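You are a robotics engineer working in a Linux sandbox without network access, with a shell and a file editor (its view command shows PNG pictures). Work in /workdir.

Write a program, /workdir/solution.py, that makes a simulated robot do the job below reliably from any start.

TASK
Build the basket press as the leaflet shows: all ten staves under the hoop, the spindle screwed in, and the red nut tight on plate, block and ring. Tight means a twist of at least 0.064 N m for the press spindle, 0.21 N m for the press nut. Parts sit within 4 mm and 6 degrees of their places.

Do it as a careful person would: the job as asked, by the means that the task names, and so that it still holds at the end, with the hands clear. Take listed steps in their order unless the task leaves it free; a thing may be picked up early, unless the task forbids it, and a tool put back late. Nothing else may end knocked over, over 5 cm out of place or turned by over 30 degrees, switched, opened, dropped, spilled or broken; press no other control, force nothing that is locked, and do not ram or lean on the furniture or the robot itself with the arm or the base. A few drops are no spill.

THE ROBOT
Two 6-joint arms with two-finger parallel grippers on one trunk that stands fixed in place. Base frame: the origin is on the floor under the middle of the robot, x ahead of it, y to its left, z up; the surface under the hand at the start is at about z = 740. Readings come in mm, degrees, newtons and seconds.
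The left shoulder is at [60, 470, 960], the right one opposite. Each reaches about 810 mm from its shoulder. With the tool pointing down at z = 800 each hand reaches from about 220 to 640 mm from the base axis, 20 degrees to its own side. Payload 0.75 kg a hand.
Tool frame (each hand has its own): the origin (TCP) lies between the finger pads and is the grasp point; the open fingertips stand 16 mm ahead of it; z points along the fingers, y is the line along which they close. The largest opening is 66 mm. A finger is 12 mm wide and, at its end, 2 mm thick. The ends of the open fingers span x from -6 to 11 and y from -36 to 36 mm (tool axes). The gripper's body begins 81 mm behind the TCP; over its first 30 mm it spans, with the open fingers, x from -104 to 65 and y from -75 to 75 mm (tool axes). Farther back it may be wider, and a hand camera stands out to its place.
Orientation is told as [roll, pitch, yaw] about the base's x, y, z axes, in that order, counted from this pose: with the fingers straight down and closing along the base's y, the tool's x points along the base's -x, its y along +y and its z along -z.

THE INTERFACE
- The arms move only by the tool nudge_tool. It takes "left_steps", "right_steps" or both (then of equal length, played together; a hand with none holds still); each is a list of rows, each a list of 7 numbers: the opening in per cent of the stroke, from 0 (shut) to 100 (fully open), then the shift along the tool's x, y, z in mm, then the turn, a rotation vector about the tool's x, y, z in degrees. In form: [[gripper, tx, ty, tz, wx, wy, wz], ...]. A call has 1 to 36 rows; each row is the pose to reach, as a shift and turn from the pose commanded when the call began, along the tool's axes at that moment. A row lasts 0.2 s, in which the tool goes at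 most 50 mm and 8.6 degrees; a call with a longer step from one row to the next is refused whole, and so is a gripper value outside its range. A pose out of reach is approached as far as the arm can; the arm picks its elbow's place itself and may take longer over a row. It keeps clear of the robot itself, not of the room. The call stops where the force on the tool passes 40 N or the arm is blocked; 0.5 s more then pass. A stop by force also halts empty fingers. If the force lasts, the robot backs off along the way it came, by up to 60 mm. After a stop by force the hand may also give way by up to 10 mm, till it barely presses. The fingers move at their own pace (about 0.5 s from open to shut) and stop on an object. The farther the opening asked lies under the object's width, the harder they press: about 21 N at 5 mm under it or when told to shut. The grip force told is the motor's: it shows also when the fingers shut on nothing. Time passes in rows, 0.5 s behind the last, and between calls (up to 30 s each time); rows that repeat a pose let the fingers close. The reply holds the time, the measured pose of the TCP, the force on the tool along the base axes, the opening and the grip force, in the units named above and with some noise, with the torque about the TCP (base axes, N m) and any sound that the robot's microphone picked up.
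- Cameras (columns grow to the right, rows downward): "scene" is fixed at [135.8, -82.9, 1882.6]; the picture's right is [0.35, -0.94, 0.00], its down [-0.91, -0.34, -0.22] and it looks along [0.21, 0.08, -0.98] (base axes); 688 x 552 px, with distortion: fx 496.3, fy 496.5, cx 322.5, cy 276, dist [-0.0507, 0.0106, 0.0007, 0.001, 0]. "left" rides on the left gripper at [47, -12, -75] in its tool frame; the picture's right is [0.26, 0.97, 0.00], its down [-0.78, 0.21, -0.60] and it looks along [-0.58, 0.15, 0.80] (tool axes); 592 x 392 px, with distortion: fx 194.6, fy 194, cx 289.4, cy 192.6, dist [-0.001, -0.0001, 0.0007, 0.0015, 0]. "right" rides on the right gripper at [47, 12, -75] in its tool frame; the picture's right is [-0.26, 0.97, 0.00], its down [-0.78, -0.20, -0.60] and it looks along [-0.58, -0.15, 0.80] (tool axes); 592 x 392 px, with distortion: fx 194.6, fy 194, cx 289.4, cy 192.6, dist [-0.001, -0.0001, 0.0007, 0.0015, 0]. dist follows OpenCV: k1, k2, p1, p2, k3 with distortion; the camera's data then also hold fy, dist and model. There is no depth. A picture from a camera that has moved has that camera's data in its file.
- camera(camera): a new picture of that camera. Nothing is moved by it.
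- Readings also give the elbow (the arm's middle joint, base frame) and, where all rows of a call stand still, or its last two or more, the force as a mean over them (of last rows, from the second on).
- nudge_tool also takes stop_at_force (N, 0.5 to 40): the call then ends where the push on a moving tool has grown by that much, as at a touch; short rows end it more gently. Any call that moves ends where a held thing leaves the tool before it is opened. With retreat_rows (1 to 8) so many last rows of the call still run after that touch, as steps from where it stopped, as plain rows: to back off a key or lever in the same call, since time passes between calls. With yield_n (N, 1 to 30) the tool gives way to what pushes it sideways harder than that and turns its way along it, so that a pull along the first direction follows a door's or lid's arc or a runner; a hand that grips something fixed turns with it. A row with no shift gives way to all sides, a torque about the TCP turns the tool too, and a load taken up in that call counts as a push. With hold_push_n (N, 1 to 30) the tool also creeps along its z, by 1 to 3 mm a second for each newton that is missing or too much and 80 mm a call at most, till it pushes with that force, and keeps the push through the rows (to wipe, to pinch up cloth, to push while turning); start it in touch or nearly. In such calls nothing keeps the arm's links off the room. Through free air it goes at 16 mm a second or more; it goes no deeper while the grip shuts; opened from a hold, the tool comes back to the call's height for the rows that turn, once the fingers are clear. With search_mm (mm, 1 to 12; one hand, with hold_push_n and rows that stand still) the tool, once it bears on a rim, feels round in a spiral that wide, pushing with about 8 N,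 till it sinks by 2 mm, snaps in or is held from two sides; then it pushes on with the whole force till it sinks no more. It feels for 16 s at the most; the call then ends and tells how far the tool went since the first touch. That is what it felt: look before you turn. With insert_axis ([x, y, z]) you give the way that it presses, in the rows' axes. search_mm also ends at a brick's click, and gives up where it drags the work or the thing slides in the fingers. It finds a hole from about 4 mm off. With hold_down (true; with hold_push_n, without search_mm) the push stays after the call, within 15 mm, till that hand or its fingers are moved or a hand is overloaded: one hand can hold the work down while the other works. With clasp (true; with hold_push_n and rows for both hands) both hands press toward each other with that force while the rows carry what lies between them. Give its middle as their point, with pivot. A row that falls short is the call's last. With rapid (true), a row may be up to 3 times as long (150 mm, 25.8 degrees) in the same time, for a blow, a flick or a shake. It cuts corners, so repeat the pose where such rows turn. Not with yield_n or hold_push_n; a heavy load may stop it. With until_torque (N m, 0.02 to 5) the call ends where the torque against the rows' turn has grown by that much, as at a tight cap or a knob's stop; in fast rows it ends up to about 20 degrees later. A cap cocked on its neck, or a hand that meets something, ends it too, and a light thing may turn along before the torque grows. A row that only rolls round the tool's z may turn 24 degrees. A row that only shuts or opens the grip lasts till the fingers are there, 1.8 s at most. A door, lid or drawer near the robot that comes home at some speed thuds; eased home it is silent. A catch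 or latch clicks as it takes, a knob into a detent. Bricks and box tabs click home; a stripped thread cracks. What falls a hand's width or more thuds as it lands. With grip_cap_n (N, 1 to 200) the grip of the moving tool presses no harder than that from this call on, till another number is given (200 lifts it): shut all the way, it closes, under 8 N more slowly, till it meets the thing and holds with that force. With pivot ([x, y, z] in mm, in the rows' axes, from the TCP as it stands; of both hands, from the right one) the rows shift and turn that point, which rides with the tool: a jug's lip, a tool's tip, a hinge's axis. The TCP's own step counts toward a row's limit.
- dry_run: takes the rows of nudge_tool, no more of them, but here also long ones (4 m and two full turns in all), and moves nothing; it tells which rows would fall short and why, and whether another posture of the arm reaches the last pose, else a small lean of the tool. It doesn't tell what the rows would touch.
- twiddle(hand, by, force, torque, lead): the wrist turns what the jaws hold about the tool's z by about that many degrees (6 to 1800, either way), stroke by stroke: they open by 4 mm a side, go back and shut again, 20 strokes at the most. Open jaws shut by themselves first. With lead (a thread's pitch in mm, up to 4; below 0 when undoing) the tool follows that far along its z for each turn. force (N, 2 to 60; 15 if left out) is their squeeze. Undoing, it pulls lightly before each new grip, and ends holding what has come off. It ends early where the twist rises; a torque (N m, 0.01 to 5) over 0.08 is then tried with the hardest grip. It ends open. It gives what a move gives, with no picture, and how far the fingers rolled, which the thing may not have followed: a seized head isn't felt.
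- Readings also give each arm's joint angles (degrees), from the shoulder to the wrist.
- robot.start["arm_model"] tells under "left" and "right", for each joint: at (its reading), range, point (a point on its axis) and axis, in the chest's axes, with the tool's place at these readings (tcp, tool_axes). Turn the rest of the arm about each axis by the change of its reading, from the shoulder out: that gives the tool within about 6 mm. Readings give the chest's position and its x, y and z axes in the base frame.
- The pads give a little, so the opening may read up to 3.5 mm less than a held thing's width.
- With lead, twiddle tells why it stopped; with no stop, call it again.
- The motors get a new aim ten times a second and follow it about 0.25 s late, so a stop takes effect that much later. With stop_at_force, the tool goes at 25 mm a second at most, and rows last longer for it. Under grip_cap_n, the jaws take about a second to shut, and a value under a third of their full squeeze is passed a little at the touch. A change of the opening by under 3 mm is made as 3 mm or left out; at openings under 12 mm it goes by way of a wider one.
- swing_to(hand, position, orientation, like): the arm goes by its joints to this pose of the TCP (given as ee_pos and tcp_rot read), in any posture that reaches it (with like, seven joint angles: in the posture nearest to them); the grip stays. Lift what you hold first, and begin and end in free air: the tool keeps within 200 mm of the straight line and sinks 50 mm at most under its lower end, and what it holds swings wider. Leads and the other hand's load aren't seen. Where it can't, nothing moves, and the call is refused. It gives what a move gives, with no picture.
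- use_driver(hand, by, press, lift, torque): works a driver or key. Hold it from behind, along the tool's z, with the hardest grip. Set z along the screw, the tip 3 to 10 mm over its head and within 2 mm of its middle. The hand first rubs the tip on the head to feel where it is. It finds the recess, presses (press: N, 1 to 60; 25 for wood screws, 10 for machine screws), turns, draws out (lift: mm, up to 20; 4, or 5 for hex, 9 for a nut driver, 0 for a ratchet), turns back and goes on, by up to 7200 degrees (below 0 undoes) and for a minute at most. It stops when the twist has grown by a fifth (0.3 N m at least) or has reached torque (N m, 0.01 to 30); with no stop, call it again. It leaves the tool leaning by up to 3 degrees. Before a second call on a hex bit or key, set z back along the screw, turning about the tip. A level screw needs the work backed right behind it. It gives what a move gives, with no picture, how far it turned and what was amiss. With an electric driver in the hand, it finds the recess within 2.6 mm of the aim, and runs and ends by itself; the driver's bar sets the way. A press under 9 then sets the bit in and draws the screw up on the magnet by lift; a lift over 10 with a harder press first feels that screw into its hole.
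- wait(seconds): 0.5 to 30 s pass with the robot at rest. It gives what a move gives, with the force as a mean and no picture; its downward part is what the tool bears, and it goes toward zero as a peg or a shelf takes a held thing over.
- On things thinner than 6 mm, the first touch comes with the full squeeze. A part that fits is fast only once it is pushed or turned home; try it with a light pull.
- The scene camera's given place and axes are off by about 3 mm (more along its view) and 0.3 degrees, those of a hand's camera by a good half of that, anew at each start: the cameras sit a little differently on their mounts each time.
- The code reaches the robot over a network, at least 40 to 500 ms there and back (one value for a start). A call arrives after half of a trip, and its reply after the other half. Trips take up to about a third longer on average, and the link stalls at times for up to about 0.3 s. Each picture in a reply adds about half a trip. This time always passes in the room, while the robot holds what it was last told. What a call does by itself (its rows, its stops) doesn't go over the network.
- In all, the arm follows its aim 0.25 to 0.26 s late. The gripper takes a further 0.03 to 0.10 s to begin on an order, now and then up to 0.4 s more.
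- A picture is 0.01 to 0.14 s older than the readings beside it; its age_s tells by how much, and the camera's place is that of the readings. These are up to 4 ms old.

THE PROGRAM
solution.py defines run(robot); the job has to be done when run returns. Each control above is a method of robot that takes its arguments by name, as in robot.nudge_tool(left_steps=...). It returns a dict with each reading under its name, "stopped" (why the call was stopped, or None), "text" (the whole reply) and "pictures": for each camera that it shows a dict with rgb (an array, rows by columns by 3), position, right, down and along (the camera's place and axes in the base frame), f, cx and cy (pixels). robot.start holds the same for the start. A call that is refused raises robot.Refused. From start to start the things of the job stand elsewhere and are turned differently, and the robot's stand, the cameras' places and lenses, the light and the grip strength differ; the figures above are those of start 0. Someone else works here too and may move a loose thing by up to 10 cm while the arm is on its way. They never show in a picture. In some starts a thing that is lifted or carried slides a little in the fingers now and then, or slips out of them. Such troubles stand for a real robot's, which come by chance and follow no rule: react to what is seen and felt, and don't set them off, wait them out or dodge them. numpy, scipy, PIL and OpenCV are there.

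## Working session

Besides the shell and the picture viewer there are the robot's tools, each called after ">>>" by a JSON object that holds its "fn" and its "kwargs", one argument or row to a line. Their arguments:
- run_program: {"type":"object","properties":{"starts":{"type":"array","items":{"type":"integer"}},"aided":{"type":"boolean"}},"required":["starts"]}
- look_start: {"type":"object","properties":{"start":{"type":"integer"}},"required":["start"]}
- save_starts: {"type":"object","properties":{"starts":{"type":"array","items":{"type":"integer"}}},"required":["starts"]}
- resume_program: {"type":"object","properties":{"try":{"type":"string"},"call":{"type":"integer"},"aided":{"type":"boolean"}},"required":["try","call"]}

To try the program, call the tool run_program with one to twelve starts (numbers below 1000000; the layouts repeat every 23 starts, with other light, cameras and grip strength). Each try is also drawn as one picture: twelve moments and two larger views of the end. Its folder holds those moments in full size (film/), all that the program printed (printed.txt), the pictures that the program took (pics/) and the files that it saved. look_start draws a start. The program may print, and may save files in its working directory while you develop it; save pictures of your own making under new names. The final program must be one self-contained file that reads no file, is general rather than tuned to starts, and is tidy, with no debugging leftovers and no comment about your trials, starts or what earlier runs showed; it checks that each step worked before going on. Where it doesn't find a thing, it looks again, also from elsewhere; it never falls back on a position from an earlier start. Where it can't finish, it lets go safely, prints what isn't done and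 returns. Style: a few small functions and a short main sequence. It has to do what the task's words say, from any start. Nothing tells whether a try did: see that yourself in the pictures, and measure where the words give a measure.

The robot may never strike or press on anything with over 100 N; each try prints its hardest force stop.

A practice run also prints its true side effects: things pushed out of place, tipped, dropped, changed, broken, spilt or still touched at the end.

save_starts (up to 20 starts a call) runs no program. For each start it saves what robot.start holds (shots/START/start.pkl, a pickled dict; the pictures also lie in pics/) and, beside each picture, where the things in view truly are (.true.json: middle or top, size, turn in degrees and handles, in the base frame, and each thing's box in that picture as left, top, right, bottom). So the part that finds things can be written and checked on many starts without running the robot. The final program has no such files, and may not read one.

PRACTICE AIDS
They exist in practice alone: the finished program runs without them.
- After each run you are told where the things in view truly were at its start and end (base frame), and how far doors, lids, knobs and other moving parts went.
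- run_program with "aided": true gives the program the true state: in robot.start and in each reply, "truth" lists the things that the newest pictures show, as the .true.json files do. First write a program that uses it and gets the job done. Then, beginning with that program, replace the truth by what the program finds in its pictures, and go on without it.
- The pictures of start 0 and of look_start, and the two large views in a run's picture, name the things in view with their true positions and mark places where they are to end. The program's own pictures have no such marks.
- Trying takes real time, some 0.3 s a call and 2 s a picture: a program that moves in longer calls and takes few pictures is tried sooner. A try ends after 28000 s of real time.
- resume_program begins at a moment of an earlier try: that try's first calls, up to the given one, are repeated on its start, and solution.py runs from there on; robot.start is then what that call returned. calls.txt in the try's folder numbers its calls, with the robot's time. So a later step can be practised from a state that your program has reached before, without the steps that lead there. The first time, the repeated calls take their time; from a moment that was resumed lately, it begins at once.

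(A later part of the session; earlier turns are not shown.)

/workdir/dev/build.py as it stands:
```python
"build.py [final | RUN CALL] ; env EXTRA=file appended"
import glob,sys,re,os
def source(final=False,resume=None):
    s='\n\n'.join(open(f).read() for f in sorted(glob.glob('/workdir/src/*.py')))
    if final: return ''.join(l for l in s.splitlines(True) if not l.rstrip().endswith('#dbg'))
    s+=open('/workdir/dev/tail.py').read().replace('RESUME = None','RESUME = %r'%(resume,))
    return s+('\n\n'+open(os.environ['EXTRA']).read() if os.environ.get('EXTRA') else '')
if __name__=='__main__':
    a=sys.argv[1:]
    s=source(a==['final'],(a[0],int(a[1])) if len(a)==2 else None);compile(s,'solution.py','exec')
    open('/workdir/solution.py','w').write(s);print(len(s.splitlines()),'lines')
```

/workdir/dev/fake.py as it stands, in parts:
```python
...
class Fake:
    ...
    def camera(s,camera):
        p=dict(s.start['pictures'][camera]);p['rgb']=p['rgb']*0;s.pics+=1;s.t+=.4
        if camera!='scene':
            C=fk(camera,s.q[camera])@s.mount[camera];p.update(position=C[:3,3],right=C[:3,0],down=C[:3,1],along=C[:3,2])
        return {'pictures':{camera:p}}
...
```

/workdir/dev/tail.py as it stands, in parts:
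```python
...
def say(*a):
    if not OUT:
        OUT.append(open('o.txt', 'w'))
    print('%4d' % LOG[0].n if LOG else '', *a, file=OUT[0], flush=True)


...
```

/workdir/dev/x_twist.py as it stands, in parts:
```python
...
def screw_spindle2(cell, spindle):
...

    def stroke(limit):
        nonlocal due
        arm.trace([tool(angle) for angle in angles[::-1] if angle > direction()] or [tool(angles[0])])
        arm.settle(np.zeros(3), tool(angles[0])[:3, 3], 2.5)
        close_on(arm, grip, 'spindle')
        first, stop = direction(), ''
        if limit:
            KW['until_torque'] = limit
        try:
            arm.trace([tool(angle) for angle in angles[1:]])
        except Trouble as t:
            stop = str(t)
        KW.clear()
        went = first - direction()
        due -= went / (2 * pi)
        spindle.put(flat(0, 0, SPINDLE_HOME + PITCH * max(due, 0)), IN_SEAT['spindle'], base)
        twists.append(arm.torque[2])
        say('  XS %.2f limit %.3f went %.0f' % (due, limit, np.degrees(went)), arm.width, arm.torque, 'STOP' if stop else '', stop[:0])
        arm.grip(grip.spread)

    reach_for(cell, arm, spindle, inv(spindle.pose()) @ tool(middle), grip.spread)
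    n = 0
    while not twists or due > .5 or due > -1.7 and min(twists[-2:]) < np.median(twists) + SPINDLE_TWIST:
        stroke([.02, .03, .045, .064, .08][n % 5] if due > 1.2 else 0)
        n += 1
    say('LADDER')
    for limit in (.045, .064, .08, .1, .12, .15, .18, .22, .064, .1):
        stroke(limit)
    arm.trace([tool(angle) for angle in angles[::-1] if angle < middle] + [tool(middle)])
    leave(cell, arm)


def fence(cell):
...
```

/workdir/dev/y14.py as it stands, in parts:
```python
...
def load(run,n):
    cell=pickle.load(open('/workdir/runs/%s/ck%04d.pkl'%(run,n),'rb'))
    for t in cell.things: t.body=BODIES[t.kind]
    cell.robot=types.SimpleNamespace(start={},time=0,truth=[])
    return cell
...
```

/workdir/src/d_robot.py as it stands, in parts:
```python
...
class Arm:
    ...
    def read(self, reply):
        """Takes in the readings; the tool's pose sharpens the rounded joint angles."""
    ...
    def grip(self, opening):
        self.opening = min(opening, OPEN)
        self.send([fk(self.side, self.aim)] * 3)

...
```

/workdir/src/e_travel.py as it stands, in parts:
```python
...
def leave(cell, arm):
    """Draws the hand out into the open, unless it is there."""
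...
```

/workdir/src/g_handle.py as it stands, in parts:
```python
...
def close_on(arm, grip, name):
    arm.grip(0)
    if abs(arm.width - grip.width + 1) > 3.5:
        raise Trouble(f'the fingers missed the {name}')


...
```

>>> {"fn": "run_program", "kwargs": {
  "starts": [134,110,112,125,129,135]
}}

```text
start 134: the program ran to its end; ended at 815 s after 307 calls; force stops 0; side effects: none; picture: runs/061_start134/film.png
truly, at the start (base frame, mm): oak stave middle [469.0, 409.0, 800.0], turned -96.0 degrees; oak stave middle [464.0, 367.0, 800.0], turned -96.0 degrees; oak stave middle [460.0, 325.0, 800.0], turned -96.0 degrees; oak stave middle [456.0, 284.0, 800.0], turned -96.0 degrees; oak stave middle [452.0, 242.0, 800.0], turned -96.0 degrees; oak stave middle [548.0, 401.0, 800.0], turned -96.0 degrees; oak stave middle [544.0, 359.0, 800.0], turned -96.0 degrees; oak stave middle [540.0, 317.0, 800.0], turned -96.0 degrees; oak stave middle [536.0, 276.0, 800.0], turned -96.0 degrees; oak stave middle [531.0, 234.0, 800.0], turned -96.0 degrees; basket hoop middle [369.0, -122.0, 749.0], turned -144.0 degrees; press plate middle [617.0, -148.0, 784.0], turned -70.0 degrees; pressure block middle [583.0, -320.0, 751.0], turned 83.0 degrees; thrust ring middle [302.0, -289.0, 745.0], turned 79.0 degrees; press spindle middle [449.0, -339.0, 819.0], turned -103.0 degrees; press nut middle [377.0, 52.0, 753.0], turned 19.0 degrees
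truly, at the end (base frame, mm): oak stave middle [469.0, 409.0, 800.0], turned -96.0 degrees; oak stave middle [464.0, 367.0, 800.0], turned -96.0 degrees; oak stave middle [460.0, 325.0, 800.0], turned -96.0 degrees; oak stave middle [456.0, 284.0, 800.0], turned -96.0 degrees; oak stave middle [452.0, 242.0, 800.0], turned -96.0 degrees; oak stave middle [548.0, 401.0, 800.0], turned -96.0 degrees; oak stave middle [544.0, 359.0, 800.0], turned -96.0 degrees; oak stave middle [540.0, 317.0, 800.0], turned -96.0 degrees; oak stave middle [536.0, 276.0, 800.0], turned -96.0 degrees; oak stave middle [531.0, 234.0, 800.0], turned -96.0 degrees; basket hoop middle [369.0, -122.0, 749.0], turned -144.0 degrees; press plate middle [617.0, -148.0, 784.0], turned -70.0 degrees; pressure block middle [583.0, -320.0, 751.0], turned 83.0 degrees; thrust ring middle [302.0, -289.0, 745.0], turned 79.0 degrees; press spindle middle [545.0, 35.0, 845.0], turned -40.0 degrees; press nut middle [377.0, 52.0, 753.0], turned 19.0 degrees
Trouble with starting the spindle: the spindle slipped from the fingers.
The press is built.

start 110: the program ran to its end; ended at 640 s after 256 calls; force stops 0; side effects: none; picture: runs/061_start110/film.png
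truly, at the start (base frame, mm): oak stave middle [521.0, 377.0, 800.0], turned -109.0 degrees; oak stave middle [508.0, 338.0, 800.0], turned -109.0 degrees; oak stave middle [494.0, 298.0, 800.0], turned -109.0 degrees; oak stave middle [480.0, 258.0, 800.0], turned -109.0 degrees; oak stave middle [467.0, 219.0, 800.0], turned -109.0 degrees; oak stave middle [597.0, 351.0, 800.0], turned -109.0 degrees; oak stave middle [583.0, 312.0, 800.0], turned -109.0 degrees; oak stave middle [570.0, 272.0, 800.0], turned -109.0 degrees; oak stave middle [556.0, 232.0, 800.0], turned -109.0 degrees; oak stave middle [542.0, 193.0, 800.0], turned -109.0 degrees; basket hoop middle [471.0, -174.0, 749.0], turned -102.0 degrees; press plate middle [628.0, -88.0, 784.0], turned -112.0 degrees; pressure block middle [651.0, -329.0, 751.0], turned -165.0 degrees; thrust ring middle [386.0, -343.0, 745.0], turned -66.0 degrees; press spindle middle [549.0, -338.0, 819.0], turned -104.0 degrees; press nut middle [369.0, 7.0, 753.0], turned 180.0 degrees
truly, at the end (base frame, mm): oak stave middle [521.0, 377.0, 800.0], turned -109.0 degrees; oak stave middle [508.0, 338.0, 800.0], turned -109.0 degrees; oak stave middle [494.0, 298.0, 800.0], turned -109.0 degrees; oak stave middle [480.0, 258.0, 800.0], turned -109.0 degrees; oak stave middle [467.0, 219.0, 800.0], turned -109.0 degrees; oak stave middle [597.0, 351.0, 800.0], turned -109.0 degrees; oak stave middle [583.0, 312.0, 800.0], turned -109.0 degrees; oak stave middle [570.0, 272.0, 800.0], turned -109.0 degrees; oak stave middle [556.0, 232.0, 800.0], turned -109.0 degrees; oak stave middle [542.0, 193.0, 800.0], turned -109.0 degrees; basket hoop middle [471.0, -174.0, 749.0], turned -102.0 degrees; press plate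 middle [628.0, -88.0, 784.0], turned -112.0 degrees; pressure block middle [651.0, -329.0, 751.0], turned -165.0 degrees; thrust ring middle [386.0, -343.0, 745.0], turned -66.0 degrees; press spindle middle [545.0, 35.0, 845.0], turned 130.0 degrees; press nut middle [369.0, 7.0, 753.0], turned 180.0 degrees
The press is built.

start 112: the program ran to its end; ended at 637 s after 227 calls; force stops 0; side effects: none; picture: runs/061_start112/film.png
truly, at the start (base frame, mm): oak stave middle [539.0, 429.0, 800.0], turned -112.0 degrees; oak stave middle [523.0, 390.0, 800.0], turned -112.0 degrees; oak stave middle [507.0, 352.0, 800.0], turned -112.0 degrees; oak stave middle [491.0, 313.0, 800.0], turned -112.0 degrees; oak stave middle [475.0, 274.0, 800.0], turned -112.0 degrees; oak stave middle [613.0, 399.0, 800.0], turned -112.0 degrees; oak stave middle [597.0, 360.0, 800.0], turned -112.0 degrees; oak stave middle [581.0, 321.0, 800.0], turned -112.0 degrees; oak stave middle [565.0, 282.0, 800.0], turned -112.0 degrees; oak stave middle [549.0, 243.0, 800.0], turned -112.0 degrees; basket hoop middle [396.0, -4.0, 749.0], turned -178.0 degrees; press plate middle [536.0, -55.0, 784.0], turned -89.0 degrees; pressure block middle [474.0, -302.0, 751.0], turned -20.0 degrees; thrust ring middle [388.0, -274.0, 745.0], turned 173.0 degrees; press spindle middle [464.0, -188.0, 819.0], turned -85.0 degrees; press nut middle [362.0, 165.0, 753.0], turned -104.0 degrees
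truly, at the end (base frame, mm): oak stave middle [539.0, 429.0, 800.0], turned -112.0 degrees; oak stave middle [523.0, 390.0, 800.0], turned -112.0 degrees; oak stave middle [507.0, 352.0, 800.0], turned -112.0 degrees; oak stave middle [491.0, 313.0, 800.0], turned -112.0 degrees; oak stave middle [475.0, 274.0, 800.0], turned -112.0 degrees; oak stave middle [613.0, 399.0, 800.0], turned -112.0 degrees; oak stave middle [597.0, 360.0, 800.0], turned -112.0 degrees; oak stave middle [581.0, 321.0, 800.0], turned -112.0 degrees; oak stave middle [565.0, 282.0, 800.0], turned -112.0 degrees; oak stave middle [549.0, 243.0, 800.0], turned -112.0 degrees; basket hoop middle [396.0, -4.0, 749.0], turned -178.0 degrees; press plate middle [536.0, -55.0, 784.0], turned -89.0 degrees; pressure block middle [474.0, -302.0, 751.0], turned -20.0 degrees; thrust ring middle [388.0, -274.0, 745.0], turned 173.0 degrees; press spindle middle [545.0, 85.0, 845.0], turned 24.0 degrees; press nut middle [362.0, 165.0, 753.0], turned -104.0 degrees
The press is built.

start 125: the program ran to its end; ended at 604 s after 239 calls; force stops 0; side effects: none; picture: runs/061_start125/film.png
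truly, at the start (base frame, mm): oak stave middle [520.0, 456.0, 800.0], turned -104.0 degrees; oak stave middle [509.0, 415.0, 800.0], turned -104.0 degrees; oak stave middle [499.0, 374.0, 800.0], turned -104.0 degrees; oak stave middle [489.0, 333.0, 800.0], turned -104.0 degrees; oak stave middle [479.0, 293.0, 800.0], turned -104.0 degrees; oak stave middle [597.0, 436.0, 800.0], turned -104.0 degrees; oak stave middle [587.0, 395.0, 800.0], turned -104.0 degrees; oak stave middle [577.0, 355.0, 800.0], turned -104.0 degrees; oak stave middle [567.0, 314.0, 800.0], turned -104.0 degrees; oak stave middle [557.0, 273.0, 800.0], turned -104.0 degrees; basket hoop middle [433.0, -112.0, 749.0], turned -7.0 degrees; press plate middle [603.0, -6.0, 784.0], turned 117.0 degrees; pressure block middle [630.0, -131.0, 751.0], turned -19.0 degrees; thrust ring middle [620.0, -286.0, 745.0], turned -144.0 degrees; press spindle middle [525.0, -249.0, 819.0], turned -103.0 degrees; press nut middle [308.0, 137.0, 753.0], turned -170.0 degrees
truly, at the end (base frame, mm): oak stave middle [520.0, 456.0, 800.0], turned -104.0 degrees; oak stave middle [509.0, 415.0, 800.0], turned -104.0 degrees; oak stave middle [499.0, 374.0, 800.0], turned -104.0 degrees; oak stave middle [489.0, 333.0, 800.0], turned -104.0 degrees; oak stave middle [479.0, 293.0, 800.0], turned -104.0 degrees; oak stave middle [597.0, 436.0, 800.0], turned -104.0 degrees; oak stave middle [587.0, 395.0, 800.0], turned -104.0 degrees; oak stave middle [577.0, 355.0, 800.0], turned -104.0 degrees; oak stave middle [567.0, 314.0, 800.0], turned -104.0 degrees; oak stave middle [557.0, 273.0, 800.0], turned -104.0 degrees; basket hoop middle [433.0, -112.0, 749.0], turned -7.0 degrees; press plate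 middle [603.0, -6.0, 784.0], turned 117.0 degrees; pressure block middle [630.0, -131.0, 751.0], turned -19.0 degrees; thrust ring middle [620.0, -286.0, 745.0], turned -144.0 degrees; press spindle middle [545.0, 135.0, 845.0], turned 168.0 degrees; press nut middle [308.0, 137.0, 753.0], turned -170.0 degrees
The press is built.

start 129: the program ran to its end; ended at 641 s after 261 calls; force stops 0; side effects: none; picture: runs/061_start129/film.png
truly, at the start (base frame, mm): oak stave middle [537.0, 374.0, 800.0], turned -80.0 degrees; oak stave middle [544.0, 333.0, 800.0], turned -80.0 degrees; oak stave middle [551.0, 292.0, 800.0], turned -80.0 degrees; oak stave middle [559.0, 250.0, 800.0], turned -80.0 degrees; oak stave middle [566.0, 209.0, 800.0], turned -80.0 degrees; oak stave middle [616.0, 388.0, 800.0], turned -80.0 degrees; oak stave middle [623.0, 347.0, 800.0], turned -80.0 degrees; oak stave middle [630.0, 306.0, 800.0], turned -80.0 degrees; oak stave middle [637.0, 264.0, 800.0], turned -80.0 degrees; oak stave middle [645.0, 223.0, 800.0], turned -80.0 degrees; basket hoop middle [514.0, -168.0, 749.0], turned -95.0 degrees; press plate middle [374.0, 71.0, 784.0], turned 126.0 degrees; pressure block middle [712.0, -236.0, 751.0], turned -56.0 degrees; thrust ring middle [399.0, -296.0, 745.0], turned -102.0 degrees; press spindle middle [540.0, -315.0, 819.0], turned -118.0 degrees; press nut middle [342.0, 221.0, 753.0], turned 178.0 degrees
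truly, at the end (base frame, mm): oak stave middle [537.0, 374.0, 800.0], turned -80.0 degrees; oak stave middle [544.0, 333.0, 800.0], turned -80.0 degrees; oak stave middle [551.0, 292.0, 800.0], turned -80.0 degrees; oak stave middle [559.0, 250.0, 800.0], turned -80.0 degrees; oak stave middle [566.0, 209.0, 800.0], turned -80.0 degrees; oak stave middle [616.0, 388.0, 800.0], turned -80.0 degrees; oak stave middle [623.0, 347.0, 800.0], turned -80.0 degrees; oak stave middle [630.0, 306.0, 800.0], turned -80.0 degrees; oak stave middle [637.0, 264.0, 800.0], turned -80.0 degrees; oak stave middle [645.0, 223.0, 800.0], turned -80.0 degrees; basket hoop middle [514.0, -168.0, 749.0], turned -95.0 degrees; press plate middle [374.0, 71.0, 784.0], turned 126.0 degrees; pressure block middle [712.0, -236.0, 751.0], turned -56.0 degrees; thrust ring middle [399.0, -296.0, 745.0], turned -102.0 degrees; press spindle middle [545.0, 35.0, 845.0], turned 69.0 degrees; press nut middle [342.0, 221.0, 753.0], turned 178.0 degrees
The press is built.

start 135: the program ran to its end; ended at 656 s after 233 calls; force stops 0; side effects: none; picture: runs/061_start135/film.png
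truly, at the start (base frame, mm): oak stave middle [539.0, 429.0, 800.0], turned -112.0 degrees; oak stave middle [523.0, 390.0, 800.0], turned -112.0 degrees; oak stave middle [507.0, 352.0, 800.0], turned -112.0 degrees; oak stave middle [491.0, 313.0, 800.0], turned -112.0 degrees; oak stave middle [475.0, 274.0, 800.0], turned -112.0 degrees; oak stave middle [613.0, 399.0, 800.0], turned -112.0 degrees; oak stave middle [597.0, 360.0, 800.0], turned -112.0 degrees; oak stave middle [581.0, 321.0, 800.0], turned -112.0 degrees; oak stave middle [565.0, 282.0, 800.0], turned -112.0 degrees; oak stave middle [549.0, 243.0, 800.0], turned -112.0 degrees; basket hoop middle [396.0, -4.0, 749.0], turned -178.0 degrees; press plate middle [536.0, -55.0, 784.0], turned -89.0 degrees; pressure block middle [474.0, -302.0, 751.0], turned -20.0 degrees; thrust ring middle [388.0, -274.0, 745.0], turned 173.0 degrees; press spindle middle [464.0, -188.0, 819.0], turned -85.0 degrees; press nut middle [362.0, 165.0, 753.0], turned -104.0 degrees
truly, at the end (base frame, mm): oak stave middle [539.0, 429.0, 800.0], turned -112.0 degrees; oak stave middle [523.0, 390.0, 800.0], turned -112.0 degrees; oak stave middle [507.0, 352.0, 800.0], turned -112.0 degrees; oak stave middle [491.0, 313.0, 800.0], turned -112.0 degrees; oak stave middle [475.0, 274.0, 800.0], turned -112.0 degrees; oak stave middle [613.0, 399.0, 800.0], turned -112.0 degrees; oak stave middle [597.0, 360.0, 800.0], turned -112.0 degrees; oak stave middle [581.0, 321.0, 800.0], turned -112.0 degrees; oak stave middle [565.0, 282.0, 800.0], turned -112.0 degrees; oak stave middle [549.0, 243.0, 800.0], turned -112.0 degrees; basket hoop middle [396.0, -4.0, 749.0], turned -178.0 degrees; press plate middle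 [536.0, -55.0, 784.0], turned -89.0 degrees; pressure block middle [474.0, -302.0, 751.0], turned -20.0 degrees; thrust ring middle [388.0, -274.0, 745.0], turned 173.0 degrees; press spindle middle [545.0, 85.0, 845.0], turned 8.0 degrees; press nut middle [362.0, 165.0, 753.0], turned -104.0 degrees
The press is built.
```

```bash
cd /workdir && for s in 134 110 112 125 129 135; do echo == $s; grep -E "strokes|XS|LADDER" runs/061_start$s/o.txt | sed -E 's/^ *[0-9]+ +//; s/XS //; s/limit //' | awk '{printf "%s | ", $0} END{print ""}' | sed -E 's/\[[-0-9.]+, [-0-9.]+, ([-0-9.]+)\]/\1/g' | fold -w 240; done; grep REPLY runs/061_start134/o.txt | tail -4 | cut -c1-400
```

```text
== 134
strokes left 100 L0/w13/t40/z137 t=482 cpu=142 | 4.22 0.020 went 99 12.8 0.02   | 3.95 0.030 went 99 12.8 0.06   | 3.67 0.045 went 100 12.8 0.06   | 3.40 0.064 went 99 12.6 0.09   | 3.12 0.080 went 99 12.8 0.06   | 2.84 0.020 went 99 12.8 0
.06   | 2.57 0.030 went 100 12.8 0.09   | 2.29 0.045 went 100 12.8 0.03   | 2.01 0.064 went 100 12.8 0.05   | 1.74 0.080 went 99 12.6 0.05   | 1.46 0.020 went 100 12.8 0.08   | 1.19 0.030 went 100 12.8 0.02   | 0.91 0.000 went 100 12.8 0.03
   | 0.63 0.000 went 100 12.8 0.03   | 0.36 0.000 went 99 12.6 0.02   | 0.08 0.000 went 99 12.6 0.03   | -0.19 0.000 went 99 12.8 0.14   | -0.47 0.000 went 99 12.8 0.14   | LADDER | -0.47 0.045 went 1 12.8 -0.09 STOP  | -0.75 0.064 went 99 
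12.8 0.18   | -0.75 0.080 went 2 12.6 0.0 STOP  | -0.76 0.100 went 2 12.8 -0.06 STOP  | -1.04 0.120 went 100 12.8 0.12   | -1.31 0.150 went 100 12.8 0.16   | -1.59 0.180 went 100 12.8 0.15   | -1.87 0.220 went 100 12.8 0.18   | -1.93 0.064 
went 22 12.8 -0.1 STOP  | -1.99 0.100 went 23 12.8 -0.08 STOP  | 
== 110
strokes left 100 L0/w13/t40/z137 t=300 cpu=64 | 4.22 0.020 went 99 12.9 0.04   | 3.95 0.030 went 100 12.9 0.07   | 3.67 0.045 went 100 12.9 0.03   | 3.39 0.064 went 99 12.9 0.06   | 3.12 0.080 went 100 12.9 0.03   | 2.84 0.020 went 100 12.9
 0.06   | 2.56 0.030 went 99 12.9 0.04   | 2.29 0.045 went 100 12.9 0.06   | 2.01 0.064 went 100 12.9 0.05   | 1.73 0.080 went 99 12.9 0.06   | 1.46 0.020 went 99 12.9 0.07   | 1.18 0.030 went 99 12.9 0.07   | 0.91 0.000 went 100 12.9 0.06 
  | 0.63 0.000 went 99 12.5 0.1   | 0.35 0.000 went 100 12.9 0.0   | 0.08 0.000 went 99 12.9 0.11   | -0.19 0.000 went 99 12.9 0.24   | -0.47 0.000 went 99 12.9 0.17   | LADDER | -0.56 0.045 went 34 12.9 -0.07 STOP  | -0.64 0.064 went 29 12
.9 -0.11 STOP  | -0.73 0.080 went 32 12.9 -0.05 STOP  | -0.82 0.100 went 30 12.9 -0.12 STOP  | -0.91 0.120 went 33 12.9 -0.12 STOP  | -1.06 0.150 went 54 12.9 -0.11 STOP  | -1.33 0.180 went 99 12.9 0.23   | -1.61 0.220 went 99 12.9 0.22   |
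 -1.62 0.064 went 5 12.9 -0.17 STOP  | -1.71 0.100 went 31 12.9 -0.09 STOP  | 
== 112
strokes left 100 L0/w13/t20/z136 t=312 cpu=60 | 4.22 0.020 went 100 13.2 0.03   | 3.95 0.030 went 100 13.2 0.03   | 3.67 0.045 went 100 13.0 0.04   | 3.39 0.064 went 100 13.2 0.05   | 3.12 0.080 went 100 13.0 0.03   | 2.84 0.020 went 99 13.
2 0.03   | 2.56 0.030 went 100 13.2 0.03   | 2.29 0.045 went 99 13.0 0.05   | 2.01 0.064 went 99 13.2 0.04   | 1.73 0.080 went 100 13.2 0.05   | 1.46 0.020 went 99 13.0 0.02   | 1.18 0.030 went 100 13.2 0.03   | 0.90 0.000 went 100 13.2 0.0
3   | 0.63 0.000 went 100 13.2 0.01   | 0.35 0.000 went 100 13.0 0.05   | 0.07 0.000 went 99 13.0 0.1   | -0.20 0.000 went 99 13.2 0.12   | LADDER | -0.21 0.045 went 3 13.2 -0.12 STOP  | -0.22 0.064 went 5 13.2 -0.1 STOP  | -0.24 0.080 went
 6 13.2 -0.07 STOP  | -0.26 0.100 went 9 13.0 -0.06 STOP  | -0.54 0.120 went 99 13.2 0.19   | -0.81 0.150 went 99 13.2 0.18   | -1.09 0.180 went 99 13.2 0.15   | -1.36 0.220 went 99 13.2 0.19   | -1.37 0.064 went 3 13.2 -0.1 STOP  | -1.40 0
.100 went 9 13.0 -0.08 STOP  | 
== 125
strokes left 100 L0/w13/t20/z136 t=282 cpu=80 | 4.22 0.020 went 100 12.9 0.02   | 3.95 0.030 went 100 13.3 0.04   | 3.67 0.045 went 100 12.9 0.03   | 3.39 0.064 went 100 13.3 0.04   | 3.11 0.080 went 100 13.3 0.02   | 2.84 0.020 went 100 12
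.9 0.02   | 2.56 0.030 went 100 13.3 0.01   | 2.28 0.045 went 100 12.9 0.01   | 2.01 0.064 went 100 13.3 0.02   | 1.73 0.080 went 100 12.9 0.03   | 1.45 0.020 went 100 13.3 0.04   | 1.17 0.030 went 100 12.9 0.02   | 0.90 0.000 went 100 13.3
 0.0   | 0.62 0.000 went 99 13.3 0.03   | 0.34 0.000 went 100 12.9 -0.03   | 0.06 0.000 went 100 13.3 0.01   | -0.21 0.000 went 99 13.3 0.06   | -0.49 0.000 went 99 13.3 0.1   | -0.76 0.000 went 99 13.3 0.1   | LADDER | -0.77 0.045 went 2 1
3.3 -0.13 STOP  | -0.78 0.064 went 4 13.3 -0.12 STOP  | -0.79 0.080 went 4 13.3 -0.11 STOP  | -1.07 0.100 went 99 13.3 0.13   | -1.34 0.120 went 99 12.9 0.09   | -1.62 0.150 went 99 13.3 0.06   | -1.89 0.180 went 99 13.3 0.09   | -2.17 0.22
0 went 99 13.3 0.09   | -2.18 0.064 went 3 13.3 -0.09 STOP  | -2.20 0.100 went 8 13.3 -0.06 STOP  | 
== 129
strokes left 100 L0/w13/t40/z137 t=292 cpu=81 | 4.22 0.020 went 99 13.0 0.09   | 3.95 0.030 went 99 13.0 0.07   | 3.67 0.045 went 100 13.0 0.06   | 3.39 0.064 went 100 13.0 0.01   | 3.12 0.080 went 100 13.0 0.08   | 2.84 0.020 went 100 13.0
 0.06   | 2.56 0.030 went 100 13.0 0.05   | 2.28 0.045 went 100 13.0 0.06   | 2.01 0.064 went 100 13.0 0.1   | 1.73 0.080 went 100 13.0 0.04   | 1.45 0.020 went 100 13.0 0.02   | 1.18 0.030 went 100 13.0 0.07   | 0.90 0.000 went 99 12.8 0.0
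2   | 0.63 0.000 went 100 13.0 0.08   | 0.35 0.000 went 99 13.0 0.04   | 0.07 0.000 went 99 13.0 0.05   | -0.20 0.000 went 99 13.0 0.17   | -0.48 0.000 went 99 12.8 0.12   | -0.75 0.000 went 99 12.8 0.13   | -1.03 0.000 went 99 13.0 0.17   
| LADDER | -1.03 0.045 went 2 13.0 -0.17 STOP  | -1.04 0.064 went 3 13.0 -0.19 STOP  | -1.05 0.080 went 3 13.0 -0.07 STOP  | -1.18 0.100 went 46 13.0 -0.09 STOP  | -1.31 0.120 went 49 13.0 0.02 STOP  | -1.59 0.150 went 99 12.8 0.14   | -1.8
6 0.180 went 99 13.0 0.19   | -2.14 0.220 went 99 13.0 0.14   | -2.14 0.064 went 2 13.0 -0.15 STOP  | -2.28 0.100 went 49 13.0 0.04 STOP  | 
== 135
strokes left 100 L0/w13/t20/z136 t=324 cpu=74 | 4.22 0.020 went 99 13.0 0.09   | 3.95 0.030 went 100 13.0 0.08   | 3.67 0.045 went 100 13.0 0.05   | 3.39 0.064 went 100 12.7 0.07   | 3.12 0.080 went 100 13.0 0.04   | 3.05 0.020 went 25 13.0
 -0.05 STOP  | 2.77 0.030 went 100 12.7 0.0   | 2.49 0.045 went 100 13.0 0.04   | 2.22 0.064 went 100 13.0 0.04   | 1.94 0.080 went 100 13.0 0.05   | 1.88 0.020 went 23 12.7 -0.03 STOP  | 1.60 0.030 went 100 13.0 0.06   | 1.32 0.045 went 99
 13.0 0.05   | 1.05 0.064 went 100 13.0 0.03   | 0.77 0.000 went 100 13.0 0.05   | 0.49 0.000 went 100 13.0 0.08   | 0.22 0.000 went 99 13.0 0.07   | -0.06 0.000 went 99 13.0 0.15   | -0.33 0.000 went 99 13.0 0.16   | LADDER | -0.34 0.045 w
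ent 2 13.0 -0.08 STOP  | -0.35 0.064 went 2 13.0 -0.11 STOP  | -0.35 0.080 went 1 13.0 -0.09 STOP  | -0.36 0.100 went 3 13.0 -0.14 STOP  | -0.37 0.120 went 4 13.0 -0.06 STOP  | -0.44 0.150 went 27 12.7 -0.06 STOP  | -0.72 0.180 went 99 13.0
 0.16   | -0.99 0.220 went 99 13.0 0.18   | -1.00 0.064 went 2 13.0 -0.09 STOP  | -1.01 0.100 went 3 13.0 -0.11 STOP  | 
 274   REPLY nudge_tool stopped in row 3 (left hand): the torque grew by the amount asked; the commanded pose is now the measured one []
 278   REPLY nudge_tool stopped in row 2 (left hand): the torque grew by the amount asked; the commanded pose is now the measured one []
 298   REPLY nudge_tool stopped in row 5 (left hand): the torque grew by the amount asked; the commanded pose is now the measured one []
 302   REPLY nudge_tool stopped in row 5 (left hand): the torque grew by the amount asked; the commanded pose is now the measured one []
```

```bash
cd /workdir && export OMP_NUM_THREADS=1 OPENBLAS_NUM_THREADS=1 && python3 - <<'EOF'
s=open('dev/x_twist.py').read()
s=s.replace('''    def stroke(limit):
        nonlocal due
''','''    def yaw():
        if due > .6:
            return '-'
        cell.robot.camera(camera=arm.side)
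        f = [t for t in cell.robot.truth if t['name'] == 'press spindle']
        return '%.1f' % f[0]['yaw'] if f else '?'

    def stroke(limit):
        nonlocal due
''')
s=s.replace('''        close_on(arm, grip, 'spindle')
        first, stop''','''        Y = [yaw()]
        close_on(arm, grip, 'spindle')
        Y.append(yaw())
        first, stop''')
s=s.replace('''        say('  XS %.2f limit %.3f went %.0f' % (due, limit, np.degrees(went)), arm.width, arm.torque, 'STOP' if stop else '', stop[:0])
        arm.grip(grip.spread)
''','''        Y.append(yaw())
        tq = arm.torque
        arm.grip(grip.spread)
        Y.append(yaw())
        say('  XS %.2f limit %.3f went %.0f' % (due, limit, np.degrees(went)), tq[2], stop[8:17], 'yaws', *Y)
''')
s=s.replace("stroke([.02, .03, .045, .064, .08][n % 5] if due > 1.2 else 0)","stroke(0)")
s=s.replace("(.045, .064, .08, .1, .12, .15, .18, .22, .064, .1)","(0, .07, 0, 0, .07, .1, 0, .1, 0)")
s=s.replace("    leave(cell, arm)\n","    leave(cell, arm)\n    say('XS end', yaw())\n")
open('dev/x_twist2.py','w').write(s)
EOF
EXTRA=dev/x_twist2.py python3 dev/build.py; python3 - <<'EOF'
import json,glob
f=sorted(glob.glob('/workdir/shots/*/pics/*scene*.true.json'))[:1] or sorted(glob.glob('/workdir/shots/*/*true.json'))[:1]
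print(f)
d=json.load(open(f[0]))
for t in (d if isinstance(d,list) else d.get('things',d)):
    if 'spindle' in str(t): print(t)
EOF
```

```text
2675 lines
['/workdir/shots/0/pics/000_scene.true.json']
{'name': 'press spindle', 'centre': [482.0, -315.0, 819.0], 'size': [14.0, 14.0, 146.0], 'yaw': -93.0, 'tilt': 0, 'foot_top_z': [746.0, 892.0], 'box': [465, 265, 486, 282]}
```

>>> {"fn": "run_program", "kwargs": {
  "starts": [110,129,112,134],
  "aided": true
}}

```text
start 110: the program ran to its end; ended at 615 s after 298 calls; force stops 0; side effects: none; picture: runs/062_start110/film.png
truly, at the start (base frame, mm): oak stave middle [521.0, 377.0, 800.0], turned -109.0 degrees; oak stave middle [508.0, 338.0, 800.0], turned -109.0 degrees; oak stave middle [494.0, 298.0, 800.0], turned -109.0 degrees; oak stave middle [480.0, 258.0, 800.0], turned -109.0 degrees; oak stave middle [467.0, 219.0, 800.0], turned -109.0 degrees; oak stave middle [597.0, 351.0, 800.0], turned -109.0 degrees; oak stave middle [583.0, 312.0, 800.0], turned -109.0 degrees; oak stave middle [570.0, 272.0, 800.0], turned -109.0 degrees; oak stave middle [556.0, 232.0, 800.0], turned -109.0 degrees; oak stave middle [542.0, 193.0, 800.0], turned -109.0 degrees; basket hoop middle [471.0, -174.0, 749.0], turned -102.0 degrees; press plate middle [628.0, -88.0, 784.0], turned -112.0 degrees; pressure block middle [651.0, -329.0, 751.0], turned -165.0 degrees; thrust ring middle [386.0, -343.0, 745.0], turned -66.0 degrees; press spindle middle [549.0, -338.0, 819.0], turned -104.0 degrees; press nut middle [369.0, 7.0, 753.0], turned 180.0 degrees
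truly, at the end (base frame, mm): oak stave middle [521.0, 377.0, 800.0], turned -109.0 degrees; oak stave middle [508.0, 338.0, 800.0], turned -109.0 degrees; oak stave middle [494.0, 298.0, 800.0], turned -109.0 degrees; oak stave middle [480.0, 258.0, 800.0], turned -109.0 degrees; oak stave middle [467.0, 219.0, 800.0], turned -109.0 degrees; oak stave middle [597.0, 351.0, 800.0], turned -109.0 degrees; oak stave middle [583.0, 312.0, 800.0], turned -109.0 degrees; oak stave middle [570.0, 272.0, 800.0], turned -109.0 degrees; oak stave middle [556.0, 232.0, 800.0], turned -109.0 degrees; oak stave middle [542.0, 193.0, 800.0], turned -109.0 degrees; basket hoop middle [471.0, -174.0, 749.0], turned -102.0 degrees; press plate middle [628.0, -88.0, 784.0], turned -112.0 degrees; pressure block middle [651.0, -329.0, 751.0], turned -165.0 degrees; thrust ring middle [386.0, -343.0, 745.0], turned -66.0 degrees; press spindle middle [545.0, 35.0, 845.0], turned -20.0 degrees; press nut middle [369.0, 7.0, 753.0], turned 180.0 degrees
The press is built.

start 129: the program ran to its end; ended at 657 s after 332 calls; force stops 0; side effects: none; picture: runs/062_start129/film.png
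truly, at the start (base frame, mm): oak stave middle [537.0, 374.0, 800.0], turned -80.0 degrees; oak stave middle [544.0, 333.0, 800.0], turned -80.0 degrees; oak stave middle [551.0, 292.0, 800.0], turned -80.0 degrees; oak stave middle [559.0, 250.0, 800.0], turned -80.0 degrees; oak stave middle [566.0, 209.0, 800.0], turned -80.0 degrees; oak stave middle [616.0, 388.0, 800.0], turned -80.0 degrees; oak stave middle [623.0, 347.0, 800.0], turned -80.0 degrees; oak stave middle [630.0, 306.0, 800.0], turned -80.0 degrees; oak stave middle [637.0, 264.0, 800.0], turned -80.0 degrees; oak stave middle [645.0, 223.0, 800.0], turned -80.0 degrees; basket hoop middle [514.0, -168.0, 749.0], turned -95.0 degrees; press plate middle [374.0, 71.0, 784.0], turned 126.0 degrees; pressure block middle [712.0, -236.0, 751.0], turned -56.0 degrees; thrust ring middle [399.0, -296.0, 745.0], turned -102.0 degrees; press spindle middle [540.0, -315.0, 819.0], turned -118.0 degrees; press nut middle [342.0, 221.0, 753.0], turned 178.0 degrees
truly, at the end (base frame, mm): oak stave middle [537.0, 374.0, 800.0], turned -80.0 degrees; oak stave middle [544.0, 333.0, 800.0], turned -80.0 degrees; oak stave middle [551.0, 292.0, 800.0], turned -80.0 degrees; oak stave middle [559.0, 250.0, 800.0], turned -80.0 degrees; oak stave middle [566.0, 209.0, 800.0], turned -80.0 degrees; oak stave middle [616.0, 388.0, 800.0], turned -80.0 degrees; oak stave middle [623.0, 347.0, 800.0], turned -80.0 degrees; oak stave middle [630.0, 306.0, 800.0], turned -80.0 degrees; oak stave middle [637.0, 264.0, 800.0], turned -80.0 degrees; oak stave middle [645.0, 223.0, 800.0], turned -80.0 degrees; basket hoop middle [514.0, -168.0, 749.0], turned -95.0 degrees; press plate middle [374.0, 71.0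, 784.0], turned 126.0 degrees; pressure block middle [712.0, -236.0, 751.0], turned -56.0 degrees; thrust ring middle [399.0, -296.0, 745.0], turned -102.0 degrees; press spindle middle [545.0, 35.0, 845.0], turned 73.0 degrees; press nut middle [342.0, 221.0, 753.0], turned 178.0 degrees
The press is built.

start 112: the program ran to its end; ended at 662 s after 273 calls; force stops 0; side effects: none; picture: runs/062_start112/film.png
truly, at the start (base frame, mm): oak stave middle [539.0, 429.0, 800.0], turned -112.0 degrees; oak stave middle [523.0, 390.0, 800.0], turned -112.0 degrees; oak stave middle [507.0, 352.0, 800.0], turned -112.0 degrees; oak stave middle [491.0, 313.0, 800.0], turned -112.0 degrees; oak stave middle [475.0, 274.0, 800.0], turned -112.0 degrees; oak stave middle [613.0, 399.0, 800.0], turned -112.0 degrees; oak stave middle [597.0, 360.0, 800.0], turned -112.0 degrees; oak stave middle [581.0, 321.0, 800.0], turned -112.0 degrees; oak stave middle [565.0, 282.0, 800.0], turned -112.0 degrees; oak stave middle [549.0, 243.0, 800.0], turned -112.0 degrees; basket hoop middle [396.0, -4.0, 749.0], turned -178.0 degrees; press plate middle [536.0, -55.0, 784.0], turned -89.0 degrees; pressure block middle [474.0, -302.0, 751.0], turned -20.0 degrees; thrust ring middle [388.0, -274.0, 745.0], turned 173.0 degrees; press spindle middle [464.0, -188.0, 819.0], turned -85.0 degrees; press nut middle [362.0, 165.0, 753.0], turned -104.0 degrees
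truly, at the end (base frame, mm): oak stave middle [539.0, 429.0, 800.0], turned -112.0 degrees; oak stave middle [523.0, 390.0, 800.0], turned -112.0 degrees; oak stave middle [507.0, 352.0, 800.0], turned -112.0 degrees; oak stave middle [491.0, 313.0, 800.0], turned -112.0 degrees; oak stave middle [475.0, 274.0, 800.0], turned -112.0 degrees; oak stave middle [613.0, 399.0, 800.0], turned -112.0 degrees; oak stave middle [597.0, 360.0, 800.0], turned -112.0 degrees; oak stave middle [581.0, 321.0, 800.0], turned -112.0 degrees; oak stave middle [565.0, 282.0, 800.0], turned -112.0 degrees; oak stave middle [549.0, 243.0, 800.0], turned -112.0 degrees; basket hoop middle [396.0, -4.0, 749.0], turned -178.0 degrees; press plate middle [536.0, -55.0, 784.0], turned -89.0 degrees; pressure block middle [474.0, -302.0, 751.0], turned -20.0 degrees; thrust ring middle [388.0, -274.0, 745.0], turned 173.0 degrees; press spindle middle [545.0, 85.0, 845.0], turned 23.0 degrees; press nut middle [362.0, 165.0, 753.0], turned -104.0 degrees
The press is built.

start 134: the program ran to its end; ended at 643 s after 317 calls; force stops 0; side effects: none; picture: runs/062_start134/film.png
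truly, at the start (base frame, mm): oak stave middle [469.0, 409.0, 800.0], turned -96.0 degrees; oak stave middle [464.0, 367.0, 800.0], turned -96.0 degrees; oak stave middle [460.0, 325.0, 800.0], turned -96.0 degrees; oak stave middle [456.0, 284.0, 800.0], turned -96.0 degrees; oak stave middle [452.0, 242.0, 800.0], turned -96.0 degrees; oak stave middle [548.0, 401.0, 800.0], turned -96.0 degrees; oak stave middle [544.0, 359.0, 800.0], turned -96.0 degrees; oak stave middle [540.0, 317.0, 800.0], turned -96.0 degrees; oak stave middle [536.0, 276.0, 800.0], turned -96.0 degrees; oak stave middle [531.0, 234.0, 800.0], turned -96.0 degrees; basket hoop middle [369.0, -122.0, 749.0], turned -144.0 degrees; press plate middle [617.0, -148.0, 784.0], turned -70.0 degrees; pressure block middle [583.0, -320.0, 751.0], turned 83.0 degrees; thrust ring middle [302.0, -289.0, 745.0], turned 79.0 degrees; press spindle middle [449.0, -339.0, 819.0], turned -103.0 degrees; press nut middle [377.0, 52.0, 753.0], turned 19.0 degrees
truly, at the end (base frame, mm): oak stave middle [469.0, 409.0, 800.0], turned -96.0 degrees; oak stave middle [464.0, 367.0, 800.0], turned -96.0 degrees; oak stave middle [460.0, 325.0, 800.0], turned -96.0 degrees; oak stave middle [456.0, 284.0, 800.0], turned -96.0 degrees; oak stave middle [452.0, 242.0, 800.0], turned -96.0 degrees; oak stave middle [548.0, 401.0, 800.0], turned -96.0 degrees; oak stave middle [544.0, 359.0, 800.0], turned -96.0 degrees; oak stave middle [540.0, 317.0, 800.0], turned -96.0 degrees; oak stave middle [536.0, 276.0, 800.0], turned -96.0 degrees; oak stave middle [531.0, 234.0, 800.0], turned -96.0 degrees; basket hoop middle [369.0, -122.0, 749.0], turned -144.0 degrees; press plate middle [617.0, -148.0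, 784.0], turned -70.0 degrees; pressure block middle [583.0, -320.0, 751.0], turned 83.0 degrees; thrust ring middle [302.0, -289.0, 745.0], turned 79.0 degrees; press spindle middle [545.0, 35.0, 845.0], turned -144.0 degrees; press nut middle [377.0, 52.0, 753.0], turned 19.0 degrees
The press is built.
```

```bash
cd /workdir && for s in 110 129 112 134; do echo == $s; grep -E "XS|LADDER" runs/062_start$s/o.txt | grep -v "yaws - - - -" | sed -E 's/^ *[0-9]+ +//; s/XS //; s/limit //; s/\.0( |$)/\1/g'; done
```

```text
== 110
0.36 0.000 went 99 0.06  yaws - - 77 77
0.08 0.000 went 99 0.16  yaws 77 71 -20 -20
-0.19 0.000 went 99 0.14  yaws -20 -20 -20 -20
LADDER
-0.47 0.000 went 99 0.19  yaws -20 -20 -20 -20
-0.48 0.070 went 3 -0.12 in row 3  yaws -20 -20 -20 -20
-0.75 0.000 went 99 0.18  yaws -20 -20 -20 -20
-1.03 0.000 went 99 0.16  yaws -20 -20 -20 -20
-1.04 0.070 went 4 -0.08 in row 3  yaws -20 -20 -20 -20
-1.10 0.100 went 23 -0.16 in row 5  yaws -20 -20 -20 -20
-1.38 0.000 went 99 0.17  yaws -20 -20 -20 -20
-1.44 0.100 went 23 -0.14 in row 5  yaws -20 -20 -20 -20
-1.72 0.000 went 99 0.18  yaws -20 -20 -20 -20
end -20
== 129
0.35 0.000 went 100 0.07  yaws - - 149 149
0.08 0.000 went 100 0.08  yaws 149 145 73 73
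-0.20 0.000 went 99 0.12  yaws 73 73 73 73
-0.47 0.000 went 99 0.12  yaws 73 73 73 73
-0.75 0.000 went 99 0.14  yaws 73 73 73 73
-1.03 0.000 went 100 0.11  yaws 73 73 73 73
-1.30 0.000 went 99 0.08  yaws 73 73 73 73
-1.57 0.000 went 99 0.15  yaws 73 73 73 73
-1.85 0.000 went 99 0.11  yaws 73 73 73 73
LADDER
-2.13 0.000 went 99 0.12  yaws 73 73 73 73
-2.13 0.070 went 2 -0.07 in row 2  yaws 73 73 73 73
-2.41 0.000 went 99 0.13  yaws 73 73 73 73
-2.68 0.000 went 99 0.07  yaws 73 73 73 73
-2.69 0.070 went 2 -0.05 in row 3  yaws 73 73 73 73
-2.69 0.100 went 2 -0.07 in row 2  yaws 73 73 73 73
-2.97 0.000 went 99 0.1  yaws 73 73 73 73
-3.03 0.100 went 22 -0.06 in row 5  yaws 73 73 73 73
-3.30 0.000 went 99 0.11  yaws 73 73 73 73
end 73
== 112
0.35 0.000 went 99 0.04  yaws - - 99 99
0.07 0.000 went 99 0.15  yaws 99 96 23 23
-0.20 0.000 went 98 0.12  yaws 23 23 23 23
LADDER
-0.48 0.000 went 99 0.15  yaws 23 23 23 23
-0.49 0.070 went 5 -0.09 in row 3  yaws 23 23 23 23
-0.76 0.000 went 99 0.12  yaws 23 23 23 23
-1.04 0.000 went 99 0.15  yaws 23 23 23 23
-1.06 0.070 went 6 -0.12 in row 3  yaws 23 23 23 23
-1.08 0.100 went 10 -0.06 in row 3  yaws 23 23 23 23
-1.36 0.000 went 99 0.14  yaws 23 23 23 23
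-1.39 0.100 went 11 -0.09 in row 3  yaws 23 23 23 23
-1.66 0.000 went 99 0.11  yaws 23 23 23 23
end 23
== 134
0.33 0.000 went 100 0.04  yaws - - 82 81
0.05 0.000 went 100 0.01  yaws 81 80 -19 -19
-0.23 0.000 went 101 0.05  yaws -19 -19 -119 -119
-0.50 0.000 went 99 0.19  yaws -119 -120 -144 -144
-0.78 0.000 went 100 0.17  yaws -144 -143 -144 -144
LADDER
-1.06 0.000 went 100 0.12  yaws -144 -144 -144 -144
-1.22 0.070 went 59 -0.03 in row 10 yaws -144 -144 -144 -143
-1.50 0.000 went 99 0.14  yaws -143 -143 -144 -144
-1.77 0.000 went 99 0.14  yaws -144 -143 -144 -144
-2.05 0.070 went 99 0.15  yaws -144 -143 -144 -144
-2.32 0.100 went 99 0.19  yaws -144 -144 -144 -144
-2.60 0.000 went 99 0.19  yaws -144 -143 -144 -144
-2.88 0.100 went 99 0.13  yaws -144 -143 -144 -144
-3.15 0.000 went 100 0.18  yaws -144 -143 -144 -144
end -144
```

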